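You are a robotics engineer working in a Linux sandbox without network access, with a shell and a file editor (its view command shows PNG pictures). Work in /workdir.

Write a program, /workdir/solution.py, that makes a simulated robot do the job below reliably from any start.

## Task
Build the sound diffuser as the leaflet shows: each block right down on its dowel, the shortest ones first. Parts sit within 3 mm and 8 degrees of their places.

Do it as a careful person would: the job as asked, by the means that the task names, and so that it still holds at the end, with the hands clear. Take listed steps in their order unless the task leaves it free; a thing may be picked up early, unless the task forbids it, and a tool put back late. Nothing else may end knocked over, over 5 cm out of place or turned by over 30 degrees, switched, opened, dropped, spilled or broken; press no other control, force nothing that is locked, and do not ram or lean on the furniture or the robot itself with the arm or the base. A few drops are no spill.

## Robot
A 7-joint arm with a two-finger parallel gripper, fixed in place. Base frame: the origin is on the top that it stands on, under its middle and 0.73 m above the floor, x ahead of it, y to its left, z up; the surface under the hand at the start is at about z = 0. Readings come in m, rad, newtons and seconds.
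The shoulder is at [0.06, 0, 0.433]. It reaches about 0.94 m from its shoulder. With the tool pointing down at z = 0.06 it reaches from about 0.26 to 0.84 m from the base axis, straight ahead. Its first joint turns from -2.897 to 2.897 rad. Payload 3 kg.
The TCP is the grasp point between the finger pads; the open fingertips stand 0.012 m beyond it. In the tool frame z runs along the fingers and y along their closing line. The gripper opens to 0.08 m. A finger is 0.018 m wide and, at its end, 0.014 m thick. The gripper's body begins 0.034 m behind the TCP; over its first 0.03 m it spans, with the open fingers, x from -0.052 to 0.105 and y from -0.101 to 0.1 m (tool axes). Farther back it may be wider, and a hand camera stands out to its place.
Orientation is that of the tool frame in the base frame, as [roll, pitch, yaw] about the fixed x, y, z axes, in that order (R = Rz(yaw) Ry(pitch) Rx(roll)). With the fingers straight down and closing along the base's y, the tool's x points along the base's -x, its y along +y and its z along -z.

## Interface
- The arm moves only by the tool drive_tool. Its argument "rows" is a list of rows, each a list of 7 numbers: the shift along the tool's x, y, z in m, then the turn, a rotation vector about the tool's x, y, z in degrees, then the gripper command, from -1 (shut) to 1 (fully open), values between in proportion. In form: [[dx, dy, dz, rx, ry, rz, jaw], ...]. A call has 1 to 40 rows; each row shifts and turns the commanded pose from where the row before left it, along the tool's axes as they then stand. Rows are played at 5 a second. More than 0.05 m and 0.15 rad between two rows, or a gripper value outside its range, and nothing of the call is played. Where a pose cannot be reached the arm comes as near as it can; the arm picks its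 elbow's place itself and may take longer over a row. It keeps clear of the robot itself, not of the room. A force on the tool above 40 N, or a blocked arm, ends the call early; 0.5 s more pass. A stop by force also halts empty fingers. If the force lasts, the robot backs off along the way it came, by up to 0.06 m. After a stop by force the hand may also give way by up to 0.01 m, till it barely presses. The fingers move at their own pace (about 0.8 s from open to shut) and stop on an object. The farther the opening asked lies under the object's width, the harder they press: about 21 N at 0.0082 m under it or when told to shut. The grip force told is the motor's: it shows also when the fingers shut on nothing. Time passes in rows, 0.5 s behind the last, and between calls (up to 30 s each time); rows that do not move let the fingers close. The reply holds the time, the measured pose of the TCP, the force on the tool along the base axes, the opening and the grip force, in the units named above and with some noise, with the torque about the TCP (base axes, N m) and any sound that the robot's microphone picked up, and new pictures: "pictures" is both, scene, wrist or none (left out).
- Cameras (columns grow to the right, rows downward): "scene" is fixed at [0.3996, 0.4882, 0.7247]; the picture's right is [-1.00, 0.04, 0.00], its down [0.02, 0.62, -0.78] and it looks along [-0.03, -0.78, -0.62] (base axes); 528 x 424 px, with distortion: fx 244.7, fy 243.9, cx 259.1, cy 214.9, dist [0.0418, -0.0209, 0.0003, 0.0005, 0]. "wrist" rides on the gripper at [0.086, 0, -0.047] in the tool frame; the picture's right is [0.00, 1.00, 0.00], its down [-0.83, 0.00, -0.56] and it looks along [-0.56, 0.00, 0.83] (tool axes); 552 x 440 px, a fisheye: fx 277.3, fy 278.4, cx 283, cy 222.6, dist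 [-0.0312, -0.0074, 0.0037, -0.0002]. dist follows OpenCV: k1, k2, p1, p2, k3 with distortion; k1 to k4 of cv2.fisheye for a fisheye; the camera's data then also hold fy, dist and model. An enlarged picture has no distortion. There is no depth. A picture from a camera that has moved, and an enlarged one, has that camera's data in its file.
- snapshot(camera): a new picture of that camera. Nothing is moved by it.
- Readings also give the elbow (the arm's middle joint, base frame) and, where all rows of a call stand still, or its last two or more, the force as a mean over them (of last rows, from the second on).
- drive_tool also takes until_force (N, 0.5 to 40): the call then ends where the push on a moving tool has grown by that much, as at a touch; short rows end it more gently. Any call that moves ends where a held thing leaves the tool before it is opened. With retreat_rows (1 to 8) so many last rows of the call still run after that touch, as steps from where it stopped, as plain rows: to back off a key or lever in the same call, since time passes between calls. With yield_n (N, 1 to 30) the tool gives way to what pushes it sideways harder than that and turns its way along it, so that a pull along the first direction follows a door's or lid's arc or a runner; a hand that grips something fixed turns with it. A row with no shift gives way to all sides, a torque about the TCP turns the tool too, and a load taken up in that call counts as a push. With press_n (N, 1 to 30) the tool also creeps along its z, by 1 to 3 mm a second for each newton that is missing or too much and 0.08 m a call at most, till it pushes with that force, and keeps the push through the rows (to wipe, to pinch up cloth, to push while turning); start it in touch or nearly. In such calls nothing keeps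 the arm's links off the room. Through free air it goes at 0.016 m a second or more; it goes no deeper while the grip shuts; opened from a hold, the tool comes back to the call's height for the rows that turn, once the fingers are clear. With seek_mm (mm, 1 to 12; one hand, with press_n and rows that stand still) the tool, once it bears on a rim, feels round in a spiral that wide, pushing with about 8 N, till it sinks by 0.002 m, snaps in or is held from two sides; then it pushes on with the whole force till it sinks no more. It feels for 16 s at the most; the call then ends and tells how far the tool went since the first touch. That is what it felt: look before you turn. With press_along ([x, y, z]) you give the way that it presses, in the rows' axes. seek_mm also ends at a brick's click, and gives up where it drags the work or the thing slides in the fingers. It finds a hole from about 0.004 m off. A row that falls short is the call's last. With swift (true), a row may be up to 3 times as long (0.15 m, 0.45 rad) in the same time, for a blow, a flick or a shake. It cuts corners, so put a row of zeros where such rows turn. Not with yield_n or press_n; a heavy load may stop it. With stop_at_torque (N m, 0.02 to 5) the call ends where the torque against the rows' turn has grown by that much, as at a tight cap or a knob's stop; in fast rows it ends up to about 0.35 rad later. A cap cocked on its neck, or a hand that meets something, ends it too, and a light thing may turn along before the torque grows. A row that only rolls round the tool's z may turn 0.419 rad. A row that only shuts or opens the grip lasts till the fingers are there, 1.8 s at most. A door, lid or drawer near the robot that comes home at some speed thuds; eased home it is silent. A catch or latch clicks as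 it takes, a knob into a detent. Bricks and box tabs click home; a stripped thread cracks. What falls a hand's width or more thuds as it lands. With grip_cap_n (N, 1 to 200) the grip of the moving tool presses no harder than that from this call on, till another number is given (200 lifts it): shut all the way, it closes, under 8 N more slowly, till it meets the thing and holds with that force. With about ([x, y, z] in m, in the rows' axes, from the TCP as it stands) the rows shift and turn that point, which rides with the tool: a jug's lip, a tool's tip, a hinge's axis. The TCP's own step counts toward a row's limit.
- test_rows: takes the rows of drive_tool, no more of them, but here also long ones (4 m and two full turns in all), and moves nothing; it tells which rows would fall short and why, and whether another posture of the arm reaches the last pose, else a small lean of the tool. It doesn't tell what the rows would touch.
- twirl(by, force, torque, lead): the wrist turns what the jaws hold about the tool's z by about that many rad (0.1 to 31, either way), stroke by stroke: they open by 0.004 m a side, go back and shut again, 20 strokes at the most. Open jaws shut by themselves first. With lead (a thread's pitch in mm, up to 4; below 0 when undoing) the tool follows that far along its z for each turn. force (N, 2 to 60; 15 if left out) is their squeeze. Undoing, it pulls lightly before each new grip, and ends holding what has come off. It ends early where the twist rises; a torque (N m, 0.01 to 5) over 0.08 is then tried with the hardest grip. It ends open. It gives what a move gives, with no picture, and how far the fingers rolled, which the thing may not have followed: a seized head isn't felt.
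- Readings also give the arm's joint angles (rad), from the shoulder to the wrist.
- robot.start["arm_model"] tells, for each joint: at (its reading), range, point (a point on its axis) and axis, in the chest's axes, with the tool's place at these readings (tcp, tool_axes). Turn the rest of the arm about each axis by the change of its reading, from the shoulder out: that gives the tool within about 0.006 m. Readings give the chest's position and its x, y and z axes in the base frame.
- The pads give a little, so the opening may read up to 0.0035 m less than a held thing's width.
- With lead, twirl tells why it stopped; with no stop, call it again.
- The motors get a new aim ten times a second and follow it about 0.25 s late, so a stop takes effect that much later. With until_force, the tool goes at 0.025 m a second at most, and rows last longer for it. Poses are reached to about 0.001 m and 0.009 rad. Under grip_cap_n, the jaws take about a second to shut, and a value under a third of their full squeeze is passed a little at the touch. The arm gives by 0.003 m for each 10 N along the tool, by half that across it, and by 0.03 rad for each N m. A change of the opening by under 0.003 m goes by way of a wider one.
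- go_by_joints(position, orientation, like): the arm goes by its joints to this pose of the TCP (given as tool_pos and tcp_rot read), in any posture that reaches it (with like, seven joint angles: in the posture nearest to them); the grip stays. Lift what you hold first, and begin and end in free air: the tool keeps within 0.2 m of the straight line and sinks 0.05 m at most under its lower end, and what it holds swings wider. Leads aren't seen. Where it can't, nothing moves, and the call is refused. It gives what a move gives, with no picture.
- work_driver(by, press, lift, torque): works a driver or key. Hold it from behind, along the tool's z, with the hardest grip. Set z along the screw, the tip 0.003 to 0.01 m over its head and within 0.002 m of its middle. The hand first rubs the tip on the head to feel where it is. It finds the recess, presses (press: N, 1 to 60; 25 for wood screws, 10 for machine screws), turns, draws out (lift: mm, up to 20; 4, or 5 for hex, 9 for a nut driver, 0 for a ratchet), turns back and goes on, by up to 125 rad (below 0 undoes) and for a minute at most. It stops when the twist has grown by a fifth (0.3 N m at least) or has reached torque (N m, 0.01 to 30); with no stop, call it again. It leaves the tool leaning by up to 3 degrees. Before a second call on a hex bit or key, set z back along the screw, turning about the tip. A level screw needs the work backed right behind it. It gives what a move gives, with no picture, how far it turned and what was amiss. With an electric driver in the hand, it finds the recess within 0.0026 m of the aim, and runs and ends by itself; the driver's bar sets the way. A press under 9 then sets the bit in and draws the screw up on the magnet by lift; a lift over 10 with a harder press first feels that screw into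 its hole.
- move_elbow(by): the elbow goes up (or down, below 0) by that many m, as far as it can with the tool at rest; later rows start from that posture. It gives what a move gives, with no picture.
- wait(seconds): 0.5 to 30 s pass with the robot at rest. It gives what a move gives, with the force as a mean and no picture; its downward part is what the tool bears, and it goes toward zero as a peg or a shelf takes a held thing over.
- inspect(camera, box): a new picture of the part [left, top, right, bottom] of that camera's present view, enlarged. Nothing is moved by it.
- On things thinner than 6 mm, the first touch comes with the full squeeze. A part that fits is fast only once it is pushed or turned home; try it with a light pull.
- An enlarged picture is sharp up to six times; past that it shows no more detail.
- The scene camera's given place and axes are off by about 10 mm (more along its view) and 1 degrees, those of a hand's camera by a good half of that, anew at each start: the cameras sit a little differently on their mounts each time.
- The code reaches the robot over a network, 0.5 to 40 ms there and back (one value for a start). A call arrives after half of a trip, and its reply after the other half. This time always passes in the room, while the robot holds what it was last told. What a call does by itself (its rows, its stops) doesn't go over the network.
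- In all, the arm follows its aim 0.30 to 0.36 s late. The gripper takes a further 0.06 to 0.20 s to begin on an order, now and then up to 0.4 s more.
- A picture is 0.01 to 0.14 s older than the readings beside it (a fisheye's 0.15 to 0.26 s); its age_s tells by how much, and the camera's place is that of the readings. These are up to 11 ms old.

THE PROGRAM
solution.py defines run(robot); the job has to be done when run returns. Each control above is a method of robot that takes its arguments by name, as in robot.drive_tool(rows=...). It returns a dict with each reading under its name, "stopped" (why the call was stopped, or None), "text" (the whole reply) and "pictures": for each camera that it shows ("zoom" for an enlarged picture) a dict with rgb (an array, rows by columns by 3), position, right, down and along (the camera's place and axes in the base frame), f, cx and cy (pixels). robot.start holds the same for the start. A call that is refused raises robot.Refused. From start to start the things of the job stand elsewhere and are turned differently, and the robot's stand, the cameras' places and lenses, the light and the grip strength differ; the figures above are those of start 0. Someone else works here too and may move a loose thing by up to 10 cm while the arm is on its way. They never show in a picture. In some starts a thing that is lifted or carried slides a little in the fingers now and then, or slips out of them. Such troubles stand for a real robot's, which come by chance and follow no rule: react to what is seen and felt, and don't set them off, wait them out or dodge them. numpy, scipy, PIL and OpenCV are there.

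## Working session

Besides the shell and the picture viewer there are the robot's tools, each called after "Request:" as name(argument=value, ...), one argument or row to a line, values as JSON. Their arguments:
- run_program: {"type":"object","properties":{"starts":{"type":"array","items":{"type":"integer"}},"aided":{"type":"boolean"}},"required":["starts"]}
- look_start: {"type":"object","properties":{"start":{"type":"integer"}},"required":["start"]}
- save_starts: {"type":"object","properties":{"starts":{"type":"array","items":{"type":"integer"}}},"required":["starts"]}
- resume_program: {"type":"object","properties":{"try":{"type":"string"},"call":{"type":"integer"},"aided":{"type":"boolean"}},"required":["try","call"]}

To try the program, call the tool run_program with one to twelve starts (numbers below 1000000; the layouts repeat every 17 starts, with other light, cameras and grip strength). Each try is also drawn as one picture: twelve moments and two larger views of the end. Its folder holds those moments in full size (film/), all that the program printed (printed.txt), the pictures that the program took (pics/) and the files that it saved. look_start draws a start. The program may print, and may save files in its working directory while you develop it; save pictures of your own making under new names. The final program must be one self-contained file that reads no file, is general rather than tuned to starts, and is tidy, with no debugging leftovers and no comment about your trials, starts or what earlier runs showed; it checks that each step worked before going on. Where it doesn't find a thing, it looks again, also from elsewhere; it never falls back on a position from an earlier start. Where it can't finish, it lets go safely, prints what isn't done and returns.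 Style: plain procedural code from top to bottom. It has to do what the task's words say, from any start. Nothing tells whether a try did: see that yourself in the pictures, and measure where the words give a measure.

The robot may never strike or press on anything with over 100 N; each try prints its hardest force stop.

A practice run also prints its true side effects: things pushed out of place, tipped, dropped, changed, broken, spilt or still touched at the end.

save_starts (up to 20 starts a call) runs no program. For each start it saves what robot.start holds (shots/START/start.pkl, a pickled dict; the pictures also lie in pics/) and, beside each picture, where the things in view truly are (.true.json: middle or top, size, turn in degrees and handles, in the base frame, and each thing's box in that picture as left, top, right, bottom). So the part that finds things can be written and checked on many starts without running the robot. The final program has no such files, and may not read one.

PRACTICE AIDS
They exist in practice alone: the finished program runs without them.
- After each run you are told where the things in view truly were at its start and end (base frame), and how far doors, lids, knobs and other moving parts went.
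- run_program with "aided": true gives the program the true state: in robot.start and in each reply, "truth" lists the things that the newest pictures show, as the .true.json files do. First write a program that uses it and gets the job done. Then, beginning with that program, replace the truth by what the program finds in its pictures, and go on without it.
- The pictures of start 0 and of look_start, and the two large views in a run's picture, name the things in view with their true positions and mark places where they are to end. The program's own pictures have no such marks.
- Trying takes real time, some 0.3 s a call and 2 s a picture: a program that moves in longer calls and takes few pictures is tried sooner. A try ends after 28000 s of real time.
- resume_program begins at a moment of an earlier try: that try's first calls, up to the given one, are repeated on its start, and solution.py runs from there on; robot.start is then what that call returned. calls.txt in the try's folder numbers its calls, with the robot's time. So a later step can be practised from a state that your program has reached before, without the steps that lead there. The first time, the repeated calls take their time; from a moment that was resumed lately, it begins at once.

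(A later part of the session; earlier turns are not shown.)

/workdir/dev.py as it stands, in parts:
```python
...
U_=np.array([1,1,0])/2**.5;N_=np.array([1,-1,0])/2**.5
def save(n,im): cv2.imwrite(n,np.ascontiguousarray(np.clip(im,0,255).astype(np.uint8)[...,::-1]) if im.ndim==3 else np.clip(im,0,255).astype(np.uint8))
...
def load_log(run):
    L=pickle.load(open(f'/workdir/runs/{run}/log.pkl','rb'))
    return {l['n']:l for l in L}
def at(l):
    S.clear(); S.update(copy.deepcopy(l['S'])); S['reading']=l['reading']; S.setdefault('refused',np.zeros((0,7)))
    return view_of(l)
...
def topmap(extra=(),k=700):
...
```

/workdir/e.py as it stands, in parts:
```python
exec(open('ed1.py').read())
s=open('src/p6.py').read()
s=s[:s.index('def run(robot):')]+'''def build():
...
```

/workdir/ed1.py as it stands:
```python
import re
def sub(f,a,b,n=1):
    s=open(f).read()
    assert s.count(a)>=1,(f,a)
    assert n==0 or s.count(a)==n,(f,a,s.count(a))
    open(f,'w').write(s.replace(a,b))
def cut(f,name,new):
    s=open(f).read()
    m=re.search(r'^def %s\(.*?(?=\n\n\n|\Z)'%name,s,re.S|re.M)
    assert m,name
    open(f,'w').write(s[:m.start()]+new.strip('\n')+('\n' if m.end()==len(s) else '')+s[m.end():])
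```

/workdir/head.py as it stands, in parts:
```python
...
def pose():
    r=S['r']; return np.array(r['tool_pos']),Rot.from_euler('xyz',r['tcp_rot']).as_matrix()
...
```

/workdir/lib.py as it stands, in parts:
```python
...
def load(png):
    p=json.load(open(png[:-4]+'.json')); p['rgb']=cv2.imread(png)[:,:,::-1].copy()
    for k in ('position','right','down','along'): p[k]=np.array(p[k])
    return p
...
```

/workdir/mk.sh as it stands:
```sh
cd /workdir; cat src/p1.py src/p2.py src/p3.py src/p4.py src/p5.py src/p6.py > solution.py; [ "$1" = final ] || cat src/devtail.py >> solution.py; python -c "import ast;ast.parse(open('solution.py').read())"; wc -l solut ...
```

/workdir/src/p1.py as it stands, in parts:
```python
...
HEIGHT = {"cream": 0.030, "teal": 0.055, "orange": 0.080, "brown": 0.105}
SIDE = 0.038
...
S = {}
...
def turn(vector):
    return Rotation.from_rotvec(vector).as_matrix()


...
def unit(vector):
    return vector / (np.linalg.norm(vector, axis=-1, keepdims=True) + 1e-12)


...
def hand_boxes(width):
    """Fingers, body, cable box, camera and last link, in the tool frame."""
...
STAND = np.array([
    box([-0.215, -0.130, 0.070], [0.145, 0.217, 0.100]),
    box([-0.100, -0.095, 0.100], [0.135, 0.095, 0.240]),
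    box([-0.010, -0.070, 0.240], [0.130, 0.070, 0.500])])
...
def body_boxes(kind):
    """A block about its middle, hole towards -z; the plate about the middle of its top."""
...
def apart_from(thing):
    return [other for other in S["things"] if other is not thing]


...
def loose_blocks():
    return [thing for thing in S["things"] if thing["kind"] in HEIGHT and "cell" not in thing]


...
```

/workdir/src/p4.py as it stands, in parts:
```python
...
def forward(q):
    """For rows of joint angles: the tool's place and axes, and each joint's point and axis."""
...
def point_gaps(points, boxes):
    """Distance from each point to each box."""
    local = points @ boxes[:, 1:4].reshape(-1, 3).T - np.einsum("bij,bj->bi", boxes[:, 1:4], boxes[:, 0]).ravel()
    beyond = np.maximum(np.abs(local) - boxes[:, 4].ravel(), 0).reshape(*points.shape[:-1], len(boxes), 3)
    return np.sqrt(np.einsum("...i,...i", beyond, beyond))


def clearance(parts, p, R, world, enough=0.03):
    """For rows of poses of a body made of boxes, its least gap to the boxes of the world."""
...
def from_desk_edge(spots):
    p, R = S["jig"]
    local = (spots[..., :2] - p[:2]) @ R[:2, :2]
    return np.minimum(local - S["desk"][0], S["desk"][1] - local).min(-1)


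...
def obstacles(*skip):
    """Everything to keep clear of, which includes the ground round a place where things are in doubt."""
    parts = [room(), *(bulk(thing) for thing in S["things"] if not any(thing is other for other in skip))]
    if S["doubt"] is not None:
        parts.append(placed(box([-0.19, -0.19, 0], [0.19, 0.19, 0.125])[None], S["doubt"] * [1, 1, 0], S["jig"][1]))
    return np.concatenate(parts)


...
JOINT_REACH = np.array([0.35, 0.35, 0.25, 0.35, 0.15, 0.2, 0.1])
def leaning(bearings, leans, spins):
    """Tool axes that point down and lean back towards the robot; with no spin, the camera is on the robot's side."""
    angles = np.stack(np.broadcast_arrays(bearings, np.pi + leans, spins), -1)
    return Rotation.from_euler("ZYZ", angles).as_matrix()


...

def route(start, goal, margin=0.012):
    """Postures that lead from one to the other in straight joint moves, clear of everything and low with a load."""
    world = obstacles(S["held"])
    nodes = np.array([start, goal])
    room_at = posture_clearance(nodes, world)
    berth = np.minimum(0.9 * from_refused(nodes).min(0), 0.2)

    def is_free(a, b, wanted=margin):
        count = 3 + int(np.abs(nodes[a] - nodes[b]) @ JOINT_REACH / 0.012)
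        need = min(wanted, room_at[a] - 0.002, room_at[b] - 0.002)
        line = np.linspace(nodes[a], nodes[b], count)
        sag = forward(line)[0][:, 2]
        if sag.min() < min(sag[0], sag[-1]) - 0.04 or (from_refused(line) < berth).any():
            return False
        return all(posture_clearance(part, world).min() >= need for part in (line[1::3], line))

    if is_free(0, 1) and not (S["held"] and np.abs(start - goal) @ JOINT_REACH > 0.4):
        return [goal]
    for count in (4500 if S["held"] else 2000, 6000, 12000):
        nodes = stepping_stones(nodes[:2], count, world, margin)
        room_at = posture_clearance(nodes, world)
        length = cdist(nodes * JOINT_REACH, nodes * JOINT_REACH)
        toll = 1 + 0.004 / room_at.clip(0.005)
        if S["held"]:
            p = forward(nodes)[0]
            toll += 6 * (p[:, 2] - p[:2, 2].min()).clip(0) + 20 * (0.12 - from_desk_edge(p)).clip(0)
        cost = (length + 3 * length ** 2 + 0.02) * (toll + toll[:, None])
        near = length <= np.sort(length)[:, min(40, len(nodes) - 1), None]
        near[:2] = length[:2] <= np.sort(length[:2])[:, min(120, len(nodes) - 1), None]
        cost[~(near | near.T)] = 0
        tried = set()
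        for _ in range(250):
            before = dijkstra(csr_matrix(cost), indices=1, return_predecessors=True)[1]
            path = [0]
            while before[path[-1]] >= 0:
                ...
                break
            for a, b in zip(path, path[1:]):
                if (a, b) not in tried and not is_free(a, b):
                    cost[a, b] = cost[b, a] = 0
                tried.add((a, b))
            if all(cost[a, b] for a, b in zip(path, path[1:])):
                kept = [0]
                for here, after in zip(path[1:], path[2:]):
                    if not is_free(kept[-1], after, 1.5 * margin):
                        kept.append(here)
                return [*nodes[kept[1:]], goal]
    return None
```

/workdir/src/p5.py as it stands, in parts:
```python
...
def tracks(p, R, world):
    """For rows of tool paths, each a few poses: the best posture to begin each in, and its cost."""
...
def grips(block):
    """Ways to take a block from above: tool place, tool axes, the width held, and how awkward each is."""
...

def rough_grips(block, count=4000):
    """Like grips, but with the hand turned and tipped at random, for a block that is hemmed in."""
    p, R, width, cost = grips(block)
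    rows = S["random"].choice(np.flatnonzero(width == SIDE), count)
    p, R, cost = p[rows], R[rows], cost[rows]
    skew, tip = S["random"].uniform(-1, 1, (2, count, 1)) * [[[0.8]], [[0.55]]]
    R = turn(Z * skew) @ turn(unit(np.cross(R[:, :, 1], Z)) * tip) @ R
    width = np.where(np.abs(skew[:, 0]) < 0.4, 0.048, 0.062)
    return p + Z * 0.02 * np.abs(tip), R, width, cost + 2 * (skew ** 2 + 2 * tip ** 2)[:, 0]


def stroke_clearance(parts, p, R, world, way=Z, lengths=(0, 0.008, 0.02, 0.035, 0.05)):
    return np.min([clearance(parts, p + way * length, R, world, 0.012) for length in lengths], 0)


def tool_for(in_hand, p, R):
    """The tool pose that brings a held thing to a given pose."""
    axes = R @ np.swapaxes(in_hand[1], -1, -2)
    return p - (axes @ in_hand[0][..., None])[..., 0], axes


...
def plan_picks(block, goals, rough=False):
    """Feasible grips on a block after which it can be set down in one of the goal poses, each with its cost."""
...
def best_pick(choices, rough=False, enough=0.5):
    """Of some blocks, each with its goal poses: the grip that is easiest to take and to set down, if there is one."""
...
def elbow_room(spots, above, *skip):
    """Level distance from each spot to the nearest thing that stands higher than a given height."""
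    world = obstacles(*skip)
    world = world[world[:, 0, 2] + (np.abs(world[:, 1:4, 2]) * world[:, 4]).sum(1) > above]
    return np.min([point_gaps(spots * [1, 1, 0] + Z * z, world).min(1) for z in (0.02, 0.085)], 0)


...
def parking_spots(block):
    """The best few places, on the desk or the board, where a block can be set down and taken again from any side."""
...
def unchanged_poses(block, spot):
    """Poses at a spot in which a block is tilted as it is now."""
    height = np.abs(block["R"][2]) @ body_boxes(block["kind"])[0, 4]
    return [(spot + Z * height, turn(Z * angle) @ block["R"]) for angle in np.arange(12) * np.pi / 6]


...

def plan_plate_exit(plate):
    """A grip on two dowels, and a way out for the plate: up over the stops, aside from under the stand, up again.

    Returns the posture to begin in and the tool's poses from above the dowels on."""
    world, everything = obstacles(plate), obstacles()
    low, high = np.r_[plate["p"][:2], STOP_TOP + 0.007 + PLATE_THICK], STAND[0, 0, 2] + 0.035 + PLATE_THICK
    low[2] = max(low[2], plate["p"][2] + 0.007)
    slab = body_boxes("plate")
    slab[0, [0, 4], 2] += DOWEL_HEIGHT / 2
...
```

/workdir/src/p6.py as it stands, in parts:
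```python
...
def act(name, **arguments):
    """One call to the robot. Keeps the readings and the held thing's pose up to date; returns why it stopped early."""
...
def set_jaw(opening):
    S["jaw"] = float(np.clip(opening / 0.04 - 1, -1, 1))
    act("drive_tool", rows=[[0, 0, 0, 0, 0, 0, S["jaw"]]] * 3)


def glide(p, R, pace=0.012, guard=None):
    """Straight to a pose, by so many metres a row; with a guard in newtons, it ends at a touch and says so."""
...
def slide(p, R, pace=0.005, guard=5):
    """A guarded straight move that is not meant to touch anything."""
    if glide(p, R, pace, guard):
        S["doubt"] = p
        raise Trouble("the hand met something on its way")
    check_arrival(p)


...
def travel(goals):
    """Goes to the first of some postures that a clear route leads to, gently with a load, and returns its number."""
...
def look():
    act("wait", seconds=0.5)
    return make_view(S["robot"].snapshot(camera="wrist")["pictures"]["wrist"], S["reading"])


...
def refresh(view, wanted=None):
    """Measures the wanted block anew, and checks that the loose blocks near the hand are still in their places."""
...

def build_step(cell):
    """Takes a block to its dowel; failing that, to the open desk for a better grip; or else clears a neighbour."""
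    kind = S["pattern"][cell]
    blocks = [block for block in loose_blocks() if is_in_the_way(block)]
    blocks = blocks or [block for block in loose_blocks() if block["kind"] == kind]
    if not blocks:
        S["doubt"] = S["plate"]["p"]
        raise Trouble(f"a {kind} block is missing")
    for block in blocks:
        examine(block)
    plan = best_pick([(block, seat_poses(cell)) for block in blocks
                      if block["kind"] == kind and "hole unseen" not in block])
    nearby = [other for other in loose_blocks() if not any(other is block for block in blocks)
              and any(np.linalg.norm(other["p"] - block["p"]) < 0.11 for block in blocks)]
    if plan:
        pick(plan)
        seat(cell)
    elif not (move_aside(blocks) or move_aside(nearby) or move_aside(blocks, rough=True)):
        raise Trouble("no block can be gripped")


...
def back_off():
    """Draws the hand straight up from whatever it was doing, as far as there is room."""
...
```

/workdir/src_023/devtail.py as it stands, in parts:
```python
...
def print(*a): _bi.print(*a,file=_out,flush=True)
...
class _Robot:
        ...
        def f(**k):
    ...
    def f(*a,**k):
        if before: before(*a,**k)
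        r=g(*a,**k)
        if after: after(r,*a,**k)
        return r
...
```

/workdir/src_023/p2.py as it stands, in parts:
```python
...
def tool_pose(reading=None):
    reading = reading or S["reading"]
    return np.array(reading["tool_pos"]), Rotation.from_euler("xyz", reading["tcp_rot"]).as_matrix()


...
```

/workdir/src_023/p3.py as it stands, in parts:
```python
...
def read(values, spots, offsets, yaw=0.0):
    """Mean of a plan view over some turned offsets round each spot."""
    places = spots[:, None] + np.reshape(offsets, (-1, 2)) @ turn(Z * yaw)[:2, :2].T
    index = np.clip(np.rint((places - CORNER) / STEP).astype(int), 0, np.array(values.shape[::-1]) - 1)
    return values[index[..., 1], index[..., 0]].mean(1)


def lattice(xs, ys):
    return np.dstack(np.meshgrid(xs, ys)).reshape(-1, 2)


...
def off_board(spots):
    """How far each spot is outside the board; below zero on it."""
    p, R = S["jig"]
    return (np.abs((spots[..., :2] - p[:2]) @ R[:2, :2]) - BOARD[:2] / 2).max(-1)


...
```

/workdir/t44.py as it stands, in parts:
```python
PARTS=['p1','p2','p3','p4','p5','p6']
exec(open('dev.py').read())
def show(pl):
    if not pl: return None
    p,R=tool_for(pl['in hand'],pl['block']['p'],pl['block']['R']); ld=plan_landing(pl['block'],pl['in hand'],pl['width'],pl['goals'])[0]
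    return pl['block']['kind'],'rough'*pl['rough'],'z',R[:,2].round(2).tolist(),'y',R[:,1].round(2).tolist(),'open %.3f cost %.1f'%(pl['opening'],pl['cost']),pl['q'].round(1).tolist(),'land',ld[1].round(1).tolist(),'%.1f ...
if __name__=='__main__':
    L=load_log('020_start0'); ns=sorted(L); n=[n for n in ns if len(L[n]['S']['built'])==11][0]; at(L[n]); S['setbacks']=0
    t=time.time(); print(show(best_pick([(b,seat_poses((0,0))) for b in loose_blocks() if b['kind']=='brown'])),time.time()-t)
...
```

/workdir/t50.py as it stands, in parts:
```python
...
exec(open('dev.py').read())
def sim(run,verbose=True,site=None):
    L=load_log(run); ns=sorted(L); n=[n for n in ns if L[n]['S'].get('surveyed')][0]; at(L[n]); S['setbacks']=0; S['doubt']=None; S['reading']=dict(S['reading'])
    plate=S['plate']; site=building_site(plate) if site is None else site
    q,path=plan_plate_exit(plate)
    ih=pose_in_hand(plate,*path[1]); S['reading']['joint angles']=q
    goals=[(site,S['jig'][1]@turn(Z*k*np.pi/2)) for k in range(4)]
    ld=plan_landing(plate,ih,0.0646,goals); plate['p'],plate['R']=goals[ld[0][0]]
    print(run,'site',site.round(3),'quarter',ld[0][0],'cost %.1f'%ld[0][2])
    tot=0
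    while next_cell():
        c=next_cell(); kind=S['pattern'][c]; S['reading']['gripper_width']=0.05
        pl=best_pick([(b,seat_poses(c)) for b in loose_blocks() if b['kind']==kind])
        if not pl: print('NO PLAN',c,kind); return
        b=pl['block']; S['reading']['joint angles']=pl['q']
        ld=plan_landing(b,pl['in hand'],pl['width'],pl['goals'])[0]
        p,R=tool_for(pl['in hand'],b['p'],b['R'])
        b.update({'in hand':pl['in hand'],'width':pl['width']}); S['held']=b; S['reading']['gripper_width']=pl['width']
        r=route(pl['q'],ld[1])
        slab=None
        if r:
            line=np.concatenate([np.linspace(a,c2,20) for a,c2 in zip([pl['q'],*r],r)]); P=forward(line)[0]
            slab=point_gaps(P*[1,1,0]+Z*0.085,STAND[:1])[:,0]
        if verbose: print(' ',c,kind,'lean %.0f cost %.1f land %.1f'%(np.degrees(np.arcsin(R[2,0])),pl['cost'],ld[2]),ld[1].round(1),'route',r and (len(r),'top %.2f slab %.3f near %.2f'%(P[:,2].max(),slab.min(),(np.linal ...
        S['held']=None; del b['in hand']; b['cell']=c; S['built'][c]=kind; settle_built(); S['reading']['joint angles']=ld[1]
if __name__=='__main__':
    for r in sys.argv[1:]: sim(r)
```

View /workdir/v/m.png

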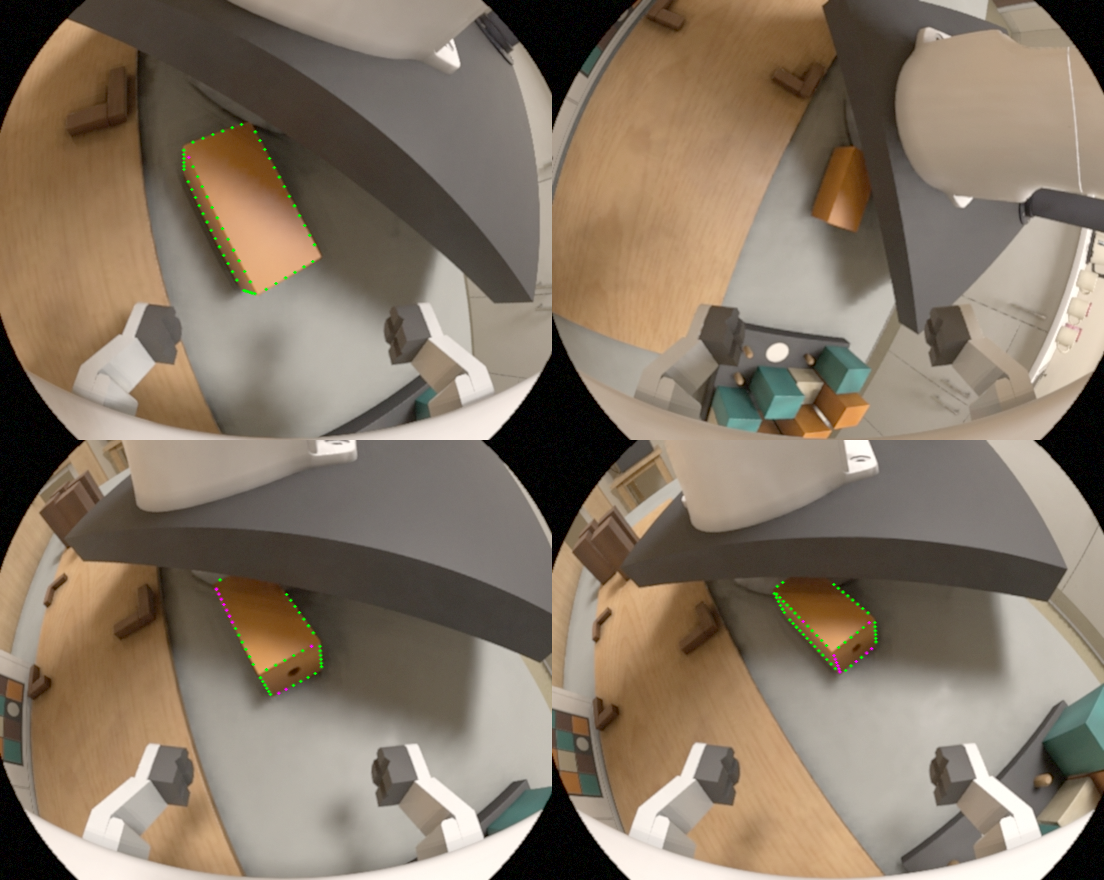

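```bash
cd /workdir && python - <<'E'
exec(open('ed1.py').read())
cut('src/p5.py','rough_grips','''
def bite(block, p, R):
    """For rows of tool poses, the share of the pads that would close on two opposite faces of a block."""
    half = body_boxes(block["kind"])[0, 4]
    pads = np.insert(lattice([-0.007, 0, 0.007], [-0.007, 0.001, 0.009]), 1, 0, 1)
    points = (p[:, None] + pads @ R.swapaxes(1, 2) - block["p"]) @ block["R"]
    line = R[:, :, 1] @ block["R"]
    across = np.abs(line[:, :2]).argmax(1)
    rows, on_faces = np.arange(len(p)), True
    for side in (-1, 1):
        steps = (side * SIDE / 2 - points[rows, :, across]) / line[rows, across, None]
        beyond = np.abs(points + steps[..., None] * line[:, None]) > half - 0.001
        on_faces = on_faces & (beyond.sum(-1) == 1)
    return on_faces.mean(1)


def rough_grips(block, count=12000):
    """Like grips, but with the hand turned, tipped and shifted at random, for a block that is hemmed in."""
    p, R, width, cost = grips(block)
    rows = S["random"].choice(np.flatnonzero(width == SIDE), count)
    skew, tip = S["random"].uniform(-1, 1, (2, count, 1)) * [[[0.8]], [[0.55]]]
    p = p[rows] + S["random"].normal(0, 0.005, (count, 3))
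    R = turn(Z * skew) @ turn(unit(np.cross(R[rows, :, 1], Z)) * tip) @ R[rows]
    width, share = np.where(np.abs(skew[:, 0]) < 0.4, 0.048, 0.062), bite(block, p, R)
    cost = cost[rows] + 2 * (skew ** 2 + 2 * tip ** 2)[:, 0] + 5 * (1 - share)
    return [column[share > 0.3] for column in (p, R, width, cost)]
''')
E
cat > t55.py <<'E'
exec(open('t44.py').read().split("if __name__")[0])
L=load_log('027_start119'); at(L[439]); S['doubt']=None
b=[b for b in loose_blocks() if b['kind']=='orange'][0]; rnd=np.random.default_rng(int(sys.argv[1]))
for n in (439,461):
    at(L[n]); S['doubt']=None; b=[b for b in loose_blocks() if b['kind']=='orange'][0]
    t=time.time(); pl=best_pick([(b,unchanged_poses(b,parking_spots(b)[0]))],True)
    print(show(pl),pl and bite(b,*[x[None] for x in tool_for(pl['in hand'],b['p'],b['R'])]),time.time()-t)
res=[]
for i in range(int(sys.argv[2])):
    b['kind']=rnd.choice(['teal','orange','brown','orange','brown','cream'])
    while True:
        p=np.array([rnd.uniform(0.12,0.26),rnd.uniform(-0.2,0.16),0]); p[2]=0.019+(0.009 if off_board(p)<0 else 0)
        R=turn(Z*rnd.uniform(0,6.3))@turn(Y*np.pi/2)
        if clearance(body_boxes(b['kind']),p[None]+Z*0.0005,R[None],obstacles(b))[0]>0: break
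    b['p'],b['R']=p,R
    lvl=0 if plan_picks(b,[(p+Z,R)]) else 1 if plan_picks(b,[(p+Z,R)],True) else 2
    res.append((b['kind'],p,R,lvl))
pickle.dump(res,open('cov%s.pkl'%sys.argv[1],'wb'))
print(np.bincount([r[3] for r in res]))
im=np.full((800,800,3),255,np.uint8); f=lambda p:(int((p[0]-0.02)*1600),int((0.25-p[1])*1600))
for k,p,R,l in res: cv2.line(im,f(p-R[:,2]*HEIGHT[k]/4),f(p+R[:,2]*HEIGHT[k]/4),[(0,170,0),(0,0,255),(255,0,0)][l],2)
C=np.stack(np.meshgrid(*[[-1,1]]*3),-1).reshape(-1,3)
for o in obstacles(b):
    if o[4].max()<1: cv2.polylines(im,[cv2.convexHull(np.int32([f(x) for x in o[0]+(C*o[4])@o[1:4]]))],True,(0,0,0),1)
save('v/m.png',im)
E
time python t55.py 0 160 | cut -c1-300
```

```text
('orange', 'rough', 'z', [-0.44, -0.26, -0.86], 'y', [0.29, -0.95, 0.14], 'open 0.080 cost 8.0', [0.5, 0.3, 0.0, 3.0, -0.1, 0.4, -2.8], 'land', [0.2, 0.5, -0.0, 2.4, 0.1, 0.7, -2.8], '1.3') [0.67] 2.4008700847625732
('orange', 'rough', 'z', [-0.83, -0.24, -0.5], 'y', [-0.25, 0.97, -0.05], 'open 0.080 cost 11.2', [0.5, 0.6, -0.1, 2.4, 0.1, 1.2, 0.0], 'land', [1.0, 0.6, -0.2, 2.7, -1.7, 0.9, 0.3], '4.8') [0.44] 1.909299373626709
[64 56 40]
real	3m16.171s
user	2m2.901s
sys	1m13.567s
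```

View /workdir/v/m.png

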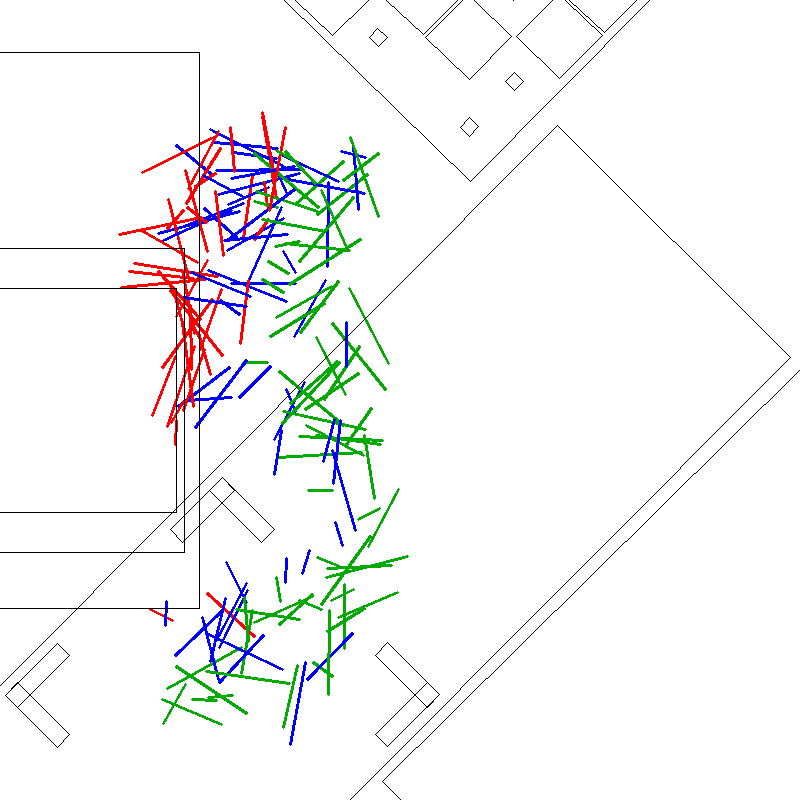

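```bash
cd /workdir && python - <<'E'
exec(open('ed1.py').read())
f='src/p4.py'
sub(f,'''def route(start, goal, margin=0.012):
    """Postures that lead from one to the other in straight joint moves, clear of everything and low with a load."""
''','''def peril(q):
    """For rows of postures, how bad a place it is to lose a load: high up, by the desk's edge or by the stand."""
    if not S["held"]:
        return np.zeros(len(q))
    p = forward(q)[0]
    from_stand = point_gaps(np.insert(p[:, :2], 2, STAND[0, 0, 2], 1), STAND[:1])[:, 0]
    return 6 * (p[:, 2] - 0.1).clip(0) + 20 * (0.12 - from_desk_edge(p)).clip(0) + 20 * (0.18 - from_stand).clip(0)


def route(start, goal, margin=0.012):
    """Postures that lead from one to the other in straight joint moves, clear of everything and safe for a load."""
''')
sub(f,'''    if is_free(0, 1) and not''','''    def effort(a, b):
        return np.linalg.norm((nodes[a] - nodes[b]) * JOINT_REACH) * (1 + peril(np.linspace(*nodes[[a, b]], 9)).mean())

    if is_free(0, 1) and not''')
sub(f,'''        toll = 1 + 0.004 / room_at.clip(0.005)
        if S["held"]:
            p = forward(nodes)[0]
            toll += 6 * (p[:, 2] - p[:2, 2].min()).clip(0) + 20 * (0.12 - from_desk_edge(p)).clip(0)
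''','''        toll = 1 + 0.004 / room_at.clip(0.005) + peril(nodes)
''')
sub(f,'''                    if not is_free(kept[-1], after, 1.5 * margin):
''','''                    saving = effort(kept[-1], here) + effort(here, after) - effort(kept[-1], after)
                    if saving < 0 or not is_free(kept[-1], after, 1.5 * margin):
''')
sub('t50.py',"        if verbose:","        PATHS.append(P+(forward(line)[1]@pl['in hand'][0]))\n        if verbose:")
sub('t50.py',"def sim(","PATHS=[]\ndef sim(")
sub('t50.py',"    for r in sys.argv[1:]: sim(r)","""    for r in sys.argv[1:]: sim(r)
    im,f=topmap()
    for P in PATHS:
        for a,b in zip(P,P[1:]): cv2.line(im,tuple(f(a)),tuple(f(b)),(int(min(255,a[2]*1000)),0,int(max(0,255-a[2]*1000))),1)
    save('v/m.png',im[200:900,200:800])""")
E
time python t50.py 027_start119 | cut -c1-200
```

```text
027_start119 site [0.31 0.25 0.02] quarter 1 cost 1.6
  (0, 3) cream lean 0 cost 2.6 land 2.1 [ 0.6  0.5 -0.   2.6 -0.   0.1  1.4] route (1, 'top 0.09 slab 0.177 near 0.00')
  (1, 0) cream lean 10 cost 4.0 land 2.2 [0.9 0.4 0.  2.6 0.1 0.3 0.1] route (1, 'top 0.09 slab 0.126 near 0.00')
  (2, 1) cream lean 0 cost 7.0 land 1.7 [ 0.8  0.4 -0.   2.8 -0.  -0.1 -0.7] route (3, 'top 0.12 slab 0.075 near 0.00')
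  (0, 1) teal lean 0 cost 0.0 land 0.5 [ 0.8  0.4 -0.   2.6 -0.   0.1  0. ] route (3, 'top 0.14 slab 0.214 near 0.00')
  (1, 3) teal lean 0 cost 0.2 land 0.3 [ 0.6  0.4 -0.   2.7 -0.   0.1 -0.2] route (1, 'top 0.12 slab 0.222 near 0.00')
  (2, 2) teal lean 10 cost 1.5 land 1.1 [ 0.7  0.2 -0.   2.8 -0.   0.4 -0. ] route (1, 'top 0.15 slab 0.166 near 0.00')
  (3, 0) teal lean 20 cost 1.5 land 0.9 [ 1.   0.3 -0.   2.8  0.2  0.5  0. ] route (3, 'top 0.16 slab 0.088 near 0.00')
  (0, 2) orange lean 0 cost 0.0 land 1.1 [ 0.7  0.2  0.   2.7 -0.   0.3 -1.6] route (7, 'top 0.22 slab 0.067 near 0.00')
  (1, 1) orange lean 0 cost 1.2 land 1.2 [ 0.8  0.   0.   2.8 -0.   0.3 -1.5] route (10, 'top 0.22 slab 0.105 near 0.00')
  (2, 0) orange lean 10 cost 2.2 land 1.5 [ 1.   0.  -0.   2.8  0.1  0.5  0.1] route (10, 'top 0.24 slab 0.116 near 0.00')
  (3, 3) orange lean 10 cost 3.4 land 1.5 [ 0.6 -0.   0.   2.9 -0.1  0.4 -0.1] route (6, 'top 0.22 slab 0.129 near 0.00')
  (0, 0) brown lean 0 cost 0.0 land 1.1 [ 0.9  0.1  0.   2.7 -0.   0.4  0.1] route (8, 'top 0.24 slab 0.118 near 0.00')
  (1, 2) brown lean 0 cost 0.0 land 1.6 [ 0.7 -0.   0.   2.8 -0.   0.4 -0.1] route (5, 'top 0.22 slab 0.117 near 0.00')
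  (2, 3) brown lean 0 cost 0.0 land 1.3 [ 0.6 -0.2  0.   2.9 -0.   0.5 -3.3] route (7, 'top 0.29 slab 0.136 near 0.00')
  (3, 1) brown lean -10 cost 1.0 land 1.5 [ 0.9 -0.2 -0.   2.9  0.   0.6 -3.1] route (7, 'top 0.28 slab 0.067 near 0.00')
real	0m43.861s
user	0m31.453s
sys	0m12.680s
```

View /workdir/v/m.png

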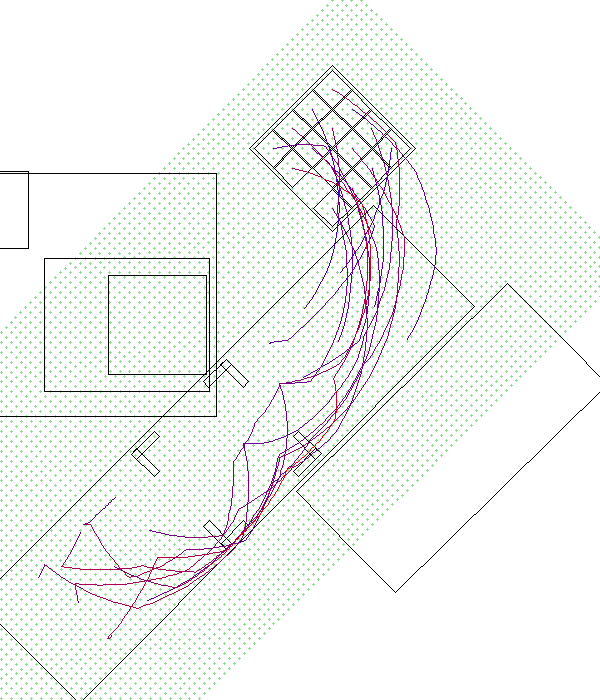

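```bash
cd /workdir && cat > t56.py <<'E'
exec(open('t44.py').read().split("if __name__")[0])
L=load_log('027_start119'); at(L[439]); S['doubt']=None; rnd=np.random.default_rng(int(sys.argv[1]))
b=[b for b in loose_blocks() if b['kind']=='orange'][0]
res=[]
for i in range(int(sys.argv[2])):
    b['kind']=rnd.choice(['orange','brown'])
    while True:
        p=U_*rnd.uniform(-0.45,0.5)+N_*rnd.uniform(0.1,0.445); p[2]=0.019+(0.009 if off_board(p)<0 else 0)
        R=turn(Z*rnd.uniform(0,6.3))@turn(Y*np.pi/2)
        if clearance(body_boxes(b['kind']),p[None]+Z*0.0005,R[None],obstacles(b))[0]>0: break
    b['p'],b['R']=p,R
    lvl=0 if plan_picks(b,[(p+Z,R)]) else 1 if plan_picks(b,[(p+Z,R)],True) else 2
    res.append((b['kind'],p,R,lvl))
pickle.dump(res,open('cov%s.pkl'%sys.argv[1],'wb'))
print(np.bincount([r[3] for r in res]))
E
cat > t57.py <<'E'
exec(open('t44.py').read().split("if __name__")[0])
L=load_log('027_start119'); at(L[439]); S['doubt']=None
b=[b for b in loose_blocks() if b['kind']=='orange'][0]
res=sum([pickle.load(open(f,'rb')) for f in sys.argv[1:]],[])
im=np.full((600,1200,3),255,np.uint8); f=lambda p:(int((p@U_+0.6)*1000),int((0.49-p@N_)*1000))
for k,p,R,l in res: cv2.line(im,f(p-R[:,2]*HEIGHT[k]/4),f(p+R[:,2]*HEIGHT[k]/4),[(0,170,0),(0,0,255),(255,0,0),(230,160,0)][l],2)
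C=np.stack(np.meshgrid(*[[-1,1]]*3),-1).reshape(-1,3)
for o in obstacles(b):
    if o[4].max()<1: cv2.polylines(im,[cv2.convexHull(np.int32([f(x) for x in o[0]+(C*o[4])@o[1:4]]))],True,(0,0,0),1)
save('v/m.png',im)
E
export OMP_NUM_THREADS=1 OPENBLAS_NUM_THREADS=1; (python t56.py 1 170 & python t56.py 2 170; wait); python t57.py cov0.pkl cov1.pkl cov2.pkl
```

```text
[126  27  17]
[107  39  24]
```

View /workdir/v/m.png

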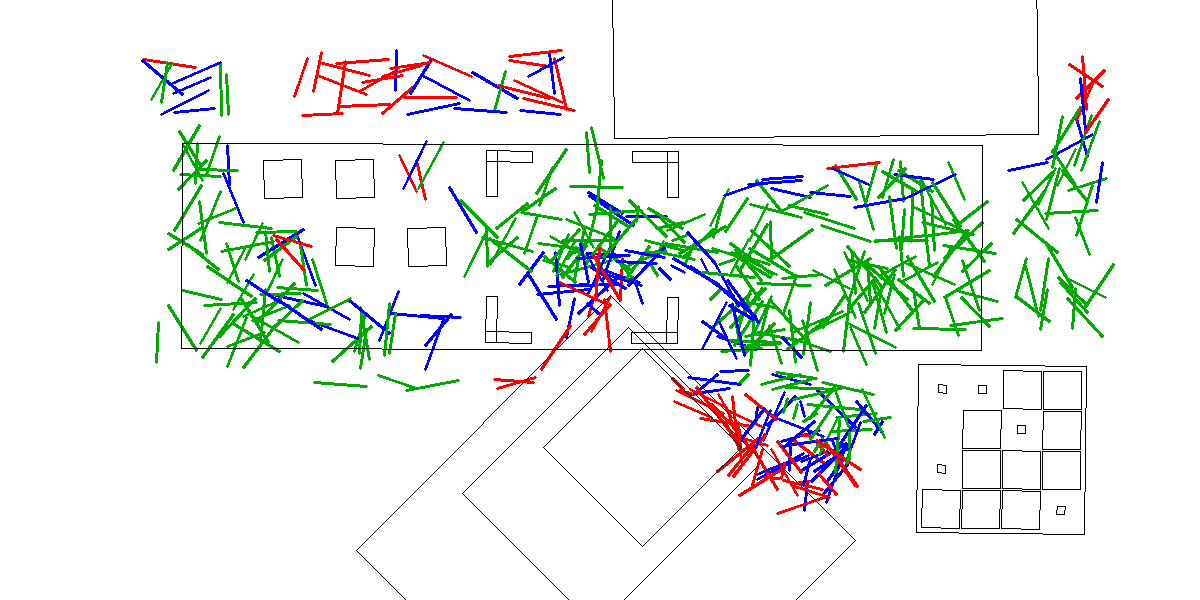

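```bash
cd /workdir && python - <<'E'
exec(open('ed1.py').read())
sub('src/p4.py','20 * (0.12 - from_desk_edge(p)).clip(0) + 20','20 * (0.18 - from_desk_edge(p)).clip(0) + 20')
sub('src/p5.py','''def plan_plate_exit(plate):''','''def drag_shift(block):
    """The level shift that gives a block the most room without meeting anything, or None if it gains too little."""
    shifts = np.insert(lattice(*[np.linspace(-0.06, 0.06, 13)] * 2), 2, 0, 1)
    spots, axes = block["p"] + shifts, np.tile(block["R"], (len(shifts), 1, 1))
    free = stroke_clearance(body_boxes(block["kind"]), block["p"] + Z * 0.003, axes, obstacles(block), shifts,
                            (0.25, 0.5, 0.75, 1)) > 0
    free &= (from_desk_edge(spots) > 0.06) & (off_board(spots) * off_board(block["p"]) > 0)
    gain = elbow_room(spots, 0.05, block) - elbow_room(block["p"][None], 0.05, block)
    gain = free * (gain - 0.2 * np.linalg.norm(shifts, axis=1))
    return shifts[gain.argmax()] if gain.max() > 0.012 else None


def plan_drag(block, shift, count=4000):
    """A way to set the shut fingertips on a block's top and shift it: the posture to begin in and the tool's pose."""
    random, world, others = S["random"].uniform, obstacles(), obstacles(block)
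    half, rising = body_boxes(block["kind"])[0, 4], np.abs(block["R"][2]).argmax()
    spots = random(-1, 1, (count, 3)) * (half - 0.007)
    spots[:, rising] = half[rising] * np.sign(block["R"][2, rising])
    spots, leans = spots @ block["R"].T, random(-0.6, 1.15, count)
    R = leaning(random(0, 2 * np.pi, count), leans, 0)
    p = block["p"] + spots - 0.012 * R[:, :, 2] + 0.009 * np.sign(leans)[:, None] * R[:, :, 0]
    space = np.minimum(stroke_clearance(hand_boxes(0), p, R, others, shift, (0, 0.5, 1)),
                       stroke_clearance(hand_boxes(0), p, R, world, -R[:, :, 2], (0.015, 0.03, 0.05)))
    cost = leans ** 2 + 60 * np.linalg.norm(spots[:, :2], axis=1) + 500 * (0.008 - space).clip(0)
    rows = np.flatnonzero(space > 0.003)
    rows = rows[np.argsort(cost[rows])[:60]]
    if len(rows) == 0:
        return None
    p, R = p[rows], R[rows]
    q, strain = tracks(np.stack([p - 0.05 * R[:, :, 2], p, p + shift], 1), np.repeat(R[:, None], 3, 1), world)
    best = (cost[rows] + strain).argmin()
    return (q[best], p[best], R[best]) if np.isfinite(strain[best]) else None


def plan_plate_exit(plate):''')
sub('src/p6.py','''def build_step(cell):
    """Takes a block to its dowel; failing that, to the open desk for a better grip; or else clears a neighbour."""''','''def drag(block, shift, q, p, R):
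    """Presses the shut fingertips lightly on a block and shifts it along; it then has to be found anew."""
    set_jaw(0)
    travel([q])
    refresh(look(), block)
    slide(p - R[:, 2] * 0.015, R)
    S.update(doubt=block["p"] + shift, things=apart_from(block))
    if glide(p + R[:, 2] * 0.008, R, 0.001, 3):
        rows = [[*(shift @ R / 25).tolist(), 0, 0, 0, S["jaw"]]] * 25
        act("drive_tool", rows=rows, press_n=4, press_along=(-Z @ R).tolist())
    glide(tool_pose()[0] - R[:, 2] * 0.02 + Z * 0.005, R, 0.005)
    back_off()


def drag_clear(blocks):
    """Pulls one of some blocks towards the open; says whether there was a way to."""
    for block in blocks:
        shift = drag_shift(block)
        plan = None if shift is None or block["R"][2, 2] > 0.9 and block["kind"] != "cream" else plan_drag(block, shift)
        if plan:
            drag(block, shift, *plan)
            return True
    return False


def build_step(cell):
    """Takes a block to its dowel; failing that, to the open desk for a better grip; or else clears a neighbour."""''')
E
cat > t58.py <<'E'
exec(open('t44.py').read().split("if __name__")[0])
L=load_log('027_start119'); at(L[439]); S['doubt']=None
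b=[b for b in loose_blocks() if b['kind']=='orange'][0]
out=[];cnt={}
t0=time.time()
for k,p,R,l in sum([pickle.load(open(f,'rb')) for f in sys.argv[2:]],[]):
    if l==2:
        b.update(kind=k,p=p,R=R); res='no'
        for it in range(2):
            sh=drag_shift(b); pl=None if sh is None else plan_drag(b,sh)
            if not pl: res='noshift' if sh is None else 'noplan'; break
            b['p']=b['p']+sh
            if plan_picks(b,[(b['p']+Z,R)]) or plan_picks(b,[(b['p']+Z,R)],True): res='ok'; l=3; break
        cnt[res]=cnt.get(res,0)+1
    out.append((k,p,R,l))
print(cnt,time.time()-t0); pickle.dump(out,open(sys.argv[1],'wb'))
E
export OMP_NUM_THREADS=1 OPENBLAS_NUM_THREADS=1; (python t58.py d0.pkl cov0.pkl & python t58.py d1.pkl cov1.pkl cov2.pkl; wait); python t57.py d0.pkl d1.pkl
```

```text
{'noshift': 12, 'ok': 14, 'noplan': 15} 61.17545247077942
{'ok': 30, 'noplan': 10} 103.91484117507935
```

View /workdir/v/m.png

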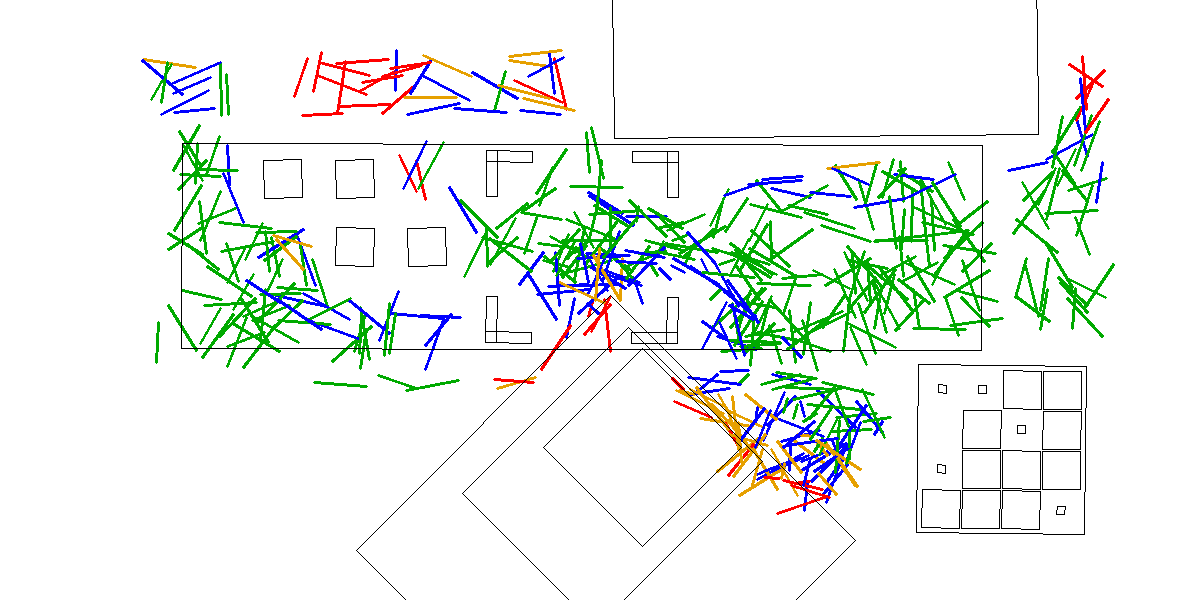

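```bash
cd /workdir && cat mk.sh && wc -l src/*.py && cat src/p1.py
```

```text
cd /workdir; cat src/p1.py src/p2.py src/p3.py src/p4.py src/p5.py src/p6.py > solution.py; [ "$1" = final ] || cat src/devtail.py >> solution.py; python -c "import ast;ast.parse(open('solution.py').read())"; wc -l solution.py
    87 src/devtail.py
   144 src/p1.py
   204 src/p2.py
   392 src/p3.py
   265 src/p4.py
   350 src/p5.py
   737 src/p6.py
    33 src/probe.py
  2212 total
"""Builds the sound diffuser: reads the leaflet, then sets each block on its dowel, shortest first."""
from functools import lru_cache

import cv2
import numpy as np
from scipy.sparse import csr_matrix
from scipy.sparse.csgraph import dijkstra
from scipy.spatial.distance import cdist
from scipy.spatial.transform import Rotation

# The kit, in metres.
HEIGHT = {"cream": 0.030, "teal": 0.055, "orange": 0.080, "brown": 0.105}
SIDE = 0.038
BEVEL = 0.00025
PITCH = 0.040
PLATE_SIDE = 0.168
PLATE_THICK = 0.018
DOWEL_HEIGHT = 0.015
DOWEL_WIDTH = 0.008
DOT_RADIUS = 0.0135
BOARD = np.array([0.800, 0.205, 0.009])
STOP_TOP = 0.021
MAP_SIDE = 0.105
MAP_HEIGHT = 0.062
LEAFLET_LEAN = 0.273

# How many steps may go by without one more block being set.
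PATIENCE = 20

X, Y, Z = np.eye(3)

# What is known during a run: the latest readings, the things and their poses, the pattern and what is built of it.
S = {}


class Trouble(Exception):
    """A step did not work out as planned."""


class Refusal(Trouble):
    """The robot would not make a move."""


# ---------------------------------------------------------------- geometry

def turn(vector):
    return Rotation.from_rotvec(vector).as_matrix()


def turn_between(start, end):
    """Rotation vector, in base axes, that takes one orientation to the other."""
    return Rotation.from_matrix(end @ np.swapaxes(start, -1, -2)).as_rotvec()


def unit(vector):
    return vector / (np.linalg.norm(vector, axis=-1, keepdims=True) + 1e-12)


def box(low, high):
    """A box as five rows: its middle, its three axes and its half sizes."""
    low, high = np.array(low, float), np.array(high, float)
    return np.vstack([(low + high) / 2, np.eye(3), np.abs(high - low) / 2])


def placed(boxes, p, R):
    """Boxes given in a body's frame, at one pose or at a stack of poses of that body."""
    boxes = np.asarray(boxes)
    rows = boxes[:, :4] @ np.swapaxes(R, -1, -2)[..., None, :, :]
    rows[..., 0, :] += np.asarray(p)[..., None, :]
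    return np.concatenate([rows, np.broadcast_to(boxes[:, 4:], rows[..., :1, :].shape)], -2)


def grown(boxes, by):
    boxes = np.array(boxes)
    boxes[..., 4, :] += by
    return boxes


def hand_boxes(width):
    """Fingers, body, cable box, camera and last link, in the tool frame."""
    half = width / 2
    parts = [box([-0.009, s * half, -0.010], [0.009, s * (half + 0.015), 0.012]) for s in (1, -1)]
    parts += [box([-0.011, s * half, -0.036], [0.011, s * (half + 0.027), -0.010]) for s in (1, -1)]
    return np.array(parts + [
        box([-0.024, -0.102, -0.075], [0.024, 0.102, -0.034]),
        box([-0.032, -0.102, -0.125], [0.032, 0.102, -0.060]),
        box([-0.053, -0.018, -0.090], [-0.024, 0.018, -0.047]),
        box([0.072, -0.020, -0.092], [0.110, 0.020, -0.046]),
        box([0.024, -0.020, -0.102], [0.085, 0.020, -0.068]),
        box([-0.050, -0.050, -0.275], [0.050, 0.050, -0.100])])


CAMERA_IN_HAND = np.array([0.086, 0, -0.047])

# The robot's own stand, foot and column, and a wide berth round the pole on the stand's back corner.
STAND = np.array([
    box([-0.215, -0.130, 0.070], [0.145, 0.217, 0.100]),
    box([-0.100, -0.095, 0.100], [0.135, 0.095, 0.240]),
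    box([-0.010, -0.070, 0.240], [0.130, 0.070, 0.500])])
POLE = box([-0.233, 0.110, 0.100], [-0.123, 0.220, 0.900])


def body_boxes(kind):
    """A block about its middle, hole towards -z; the plate about the middle of its top."""
    if kind == "plate":
        half = PLATE_SIDE / 2
        return box([-half, -half, -PLATE_THICK], [half, half, 0])[None]
    if kind == "leaflet":
        return box([-0.335, -0.067, -0.003], [0.089, 0.245, 0])[None]
    half = np.array([SIDE, SIDE, HEIGHT[kind]]) / 2
    return box(-half, half)[None]


def solid(thing):
    return placed(body_boxes(thing["kind"]), thing["p"], thing["R"])


def apart_from(thing):
    return [other for other in S["things"] if other is not thing]


def is_known(thing):
    return len(apart_from(thing)) < len(S["things"])


def loose_blocks():
    return [thing for thing in S["things"] if thing["kind"] in HEIGHT and "cell" not in thing]


def cell_place(cell):
    """Middle of a cell in the frame of the plate, with rows and columns as on the leaflet."""
    return np.array([cell[1] - 1.5, 1.5 - cell[0], 0]) * PITCH


def crosses(eye, points, boxes):
    """Whether the line of sight to each point passes through one of the boxes."""
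    if len(boxes) == 0:
        return np.zeros(points.shape[:-1], bool)
    axes, half = boxes[:, 1:4], boxes[:, 4]
    start = np.einsum("bij,bj->bi", axes, eye - boxes[:, 0])
    way = np.einsum("bij,...j->...bi", axes, points - eye) + 1e-12
    first, second = (-half - start) / way, (half - start) / way
    enter, leave = np.minimum(first, second).max(-1), np.maximum(first, second).min(-1)
    return ((enter < leave) & (leave > 0) & (enter < 1)).any(-1)
```

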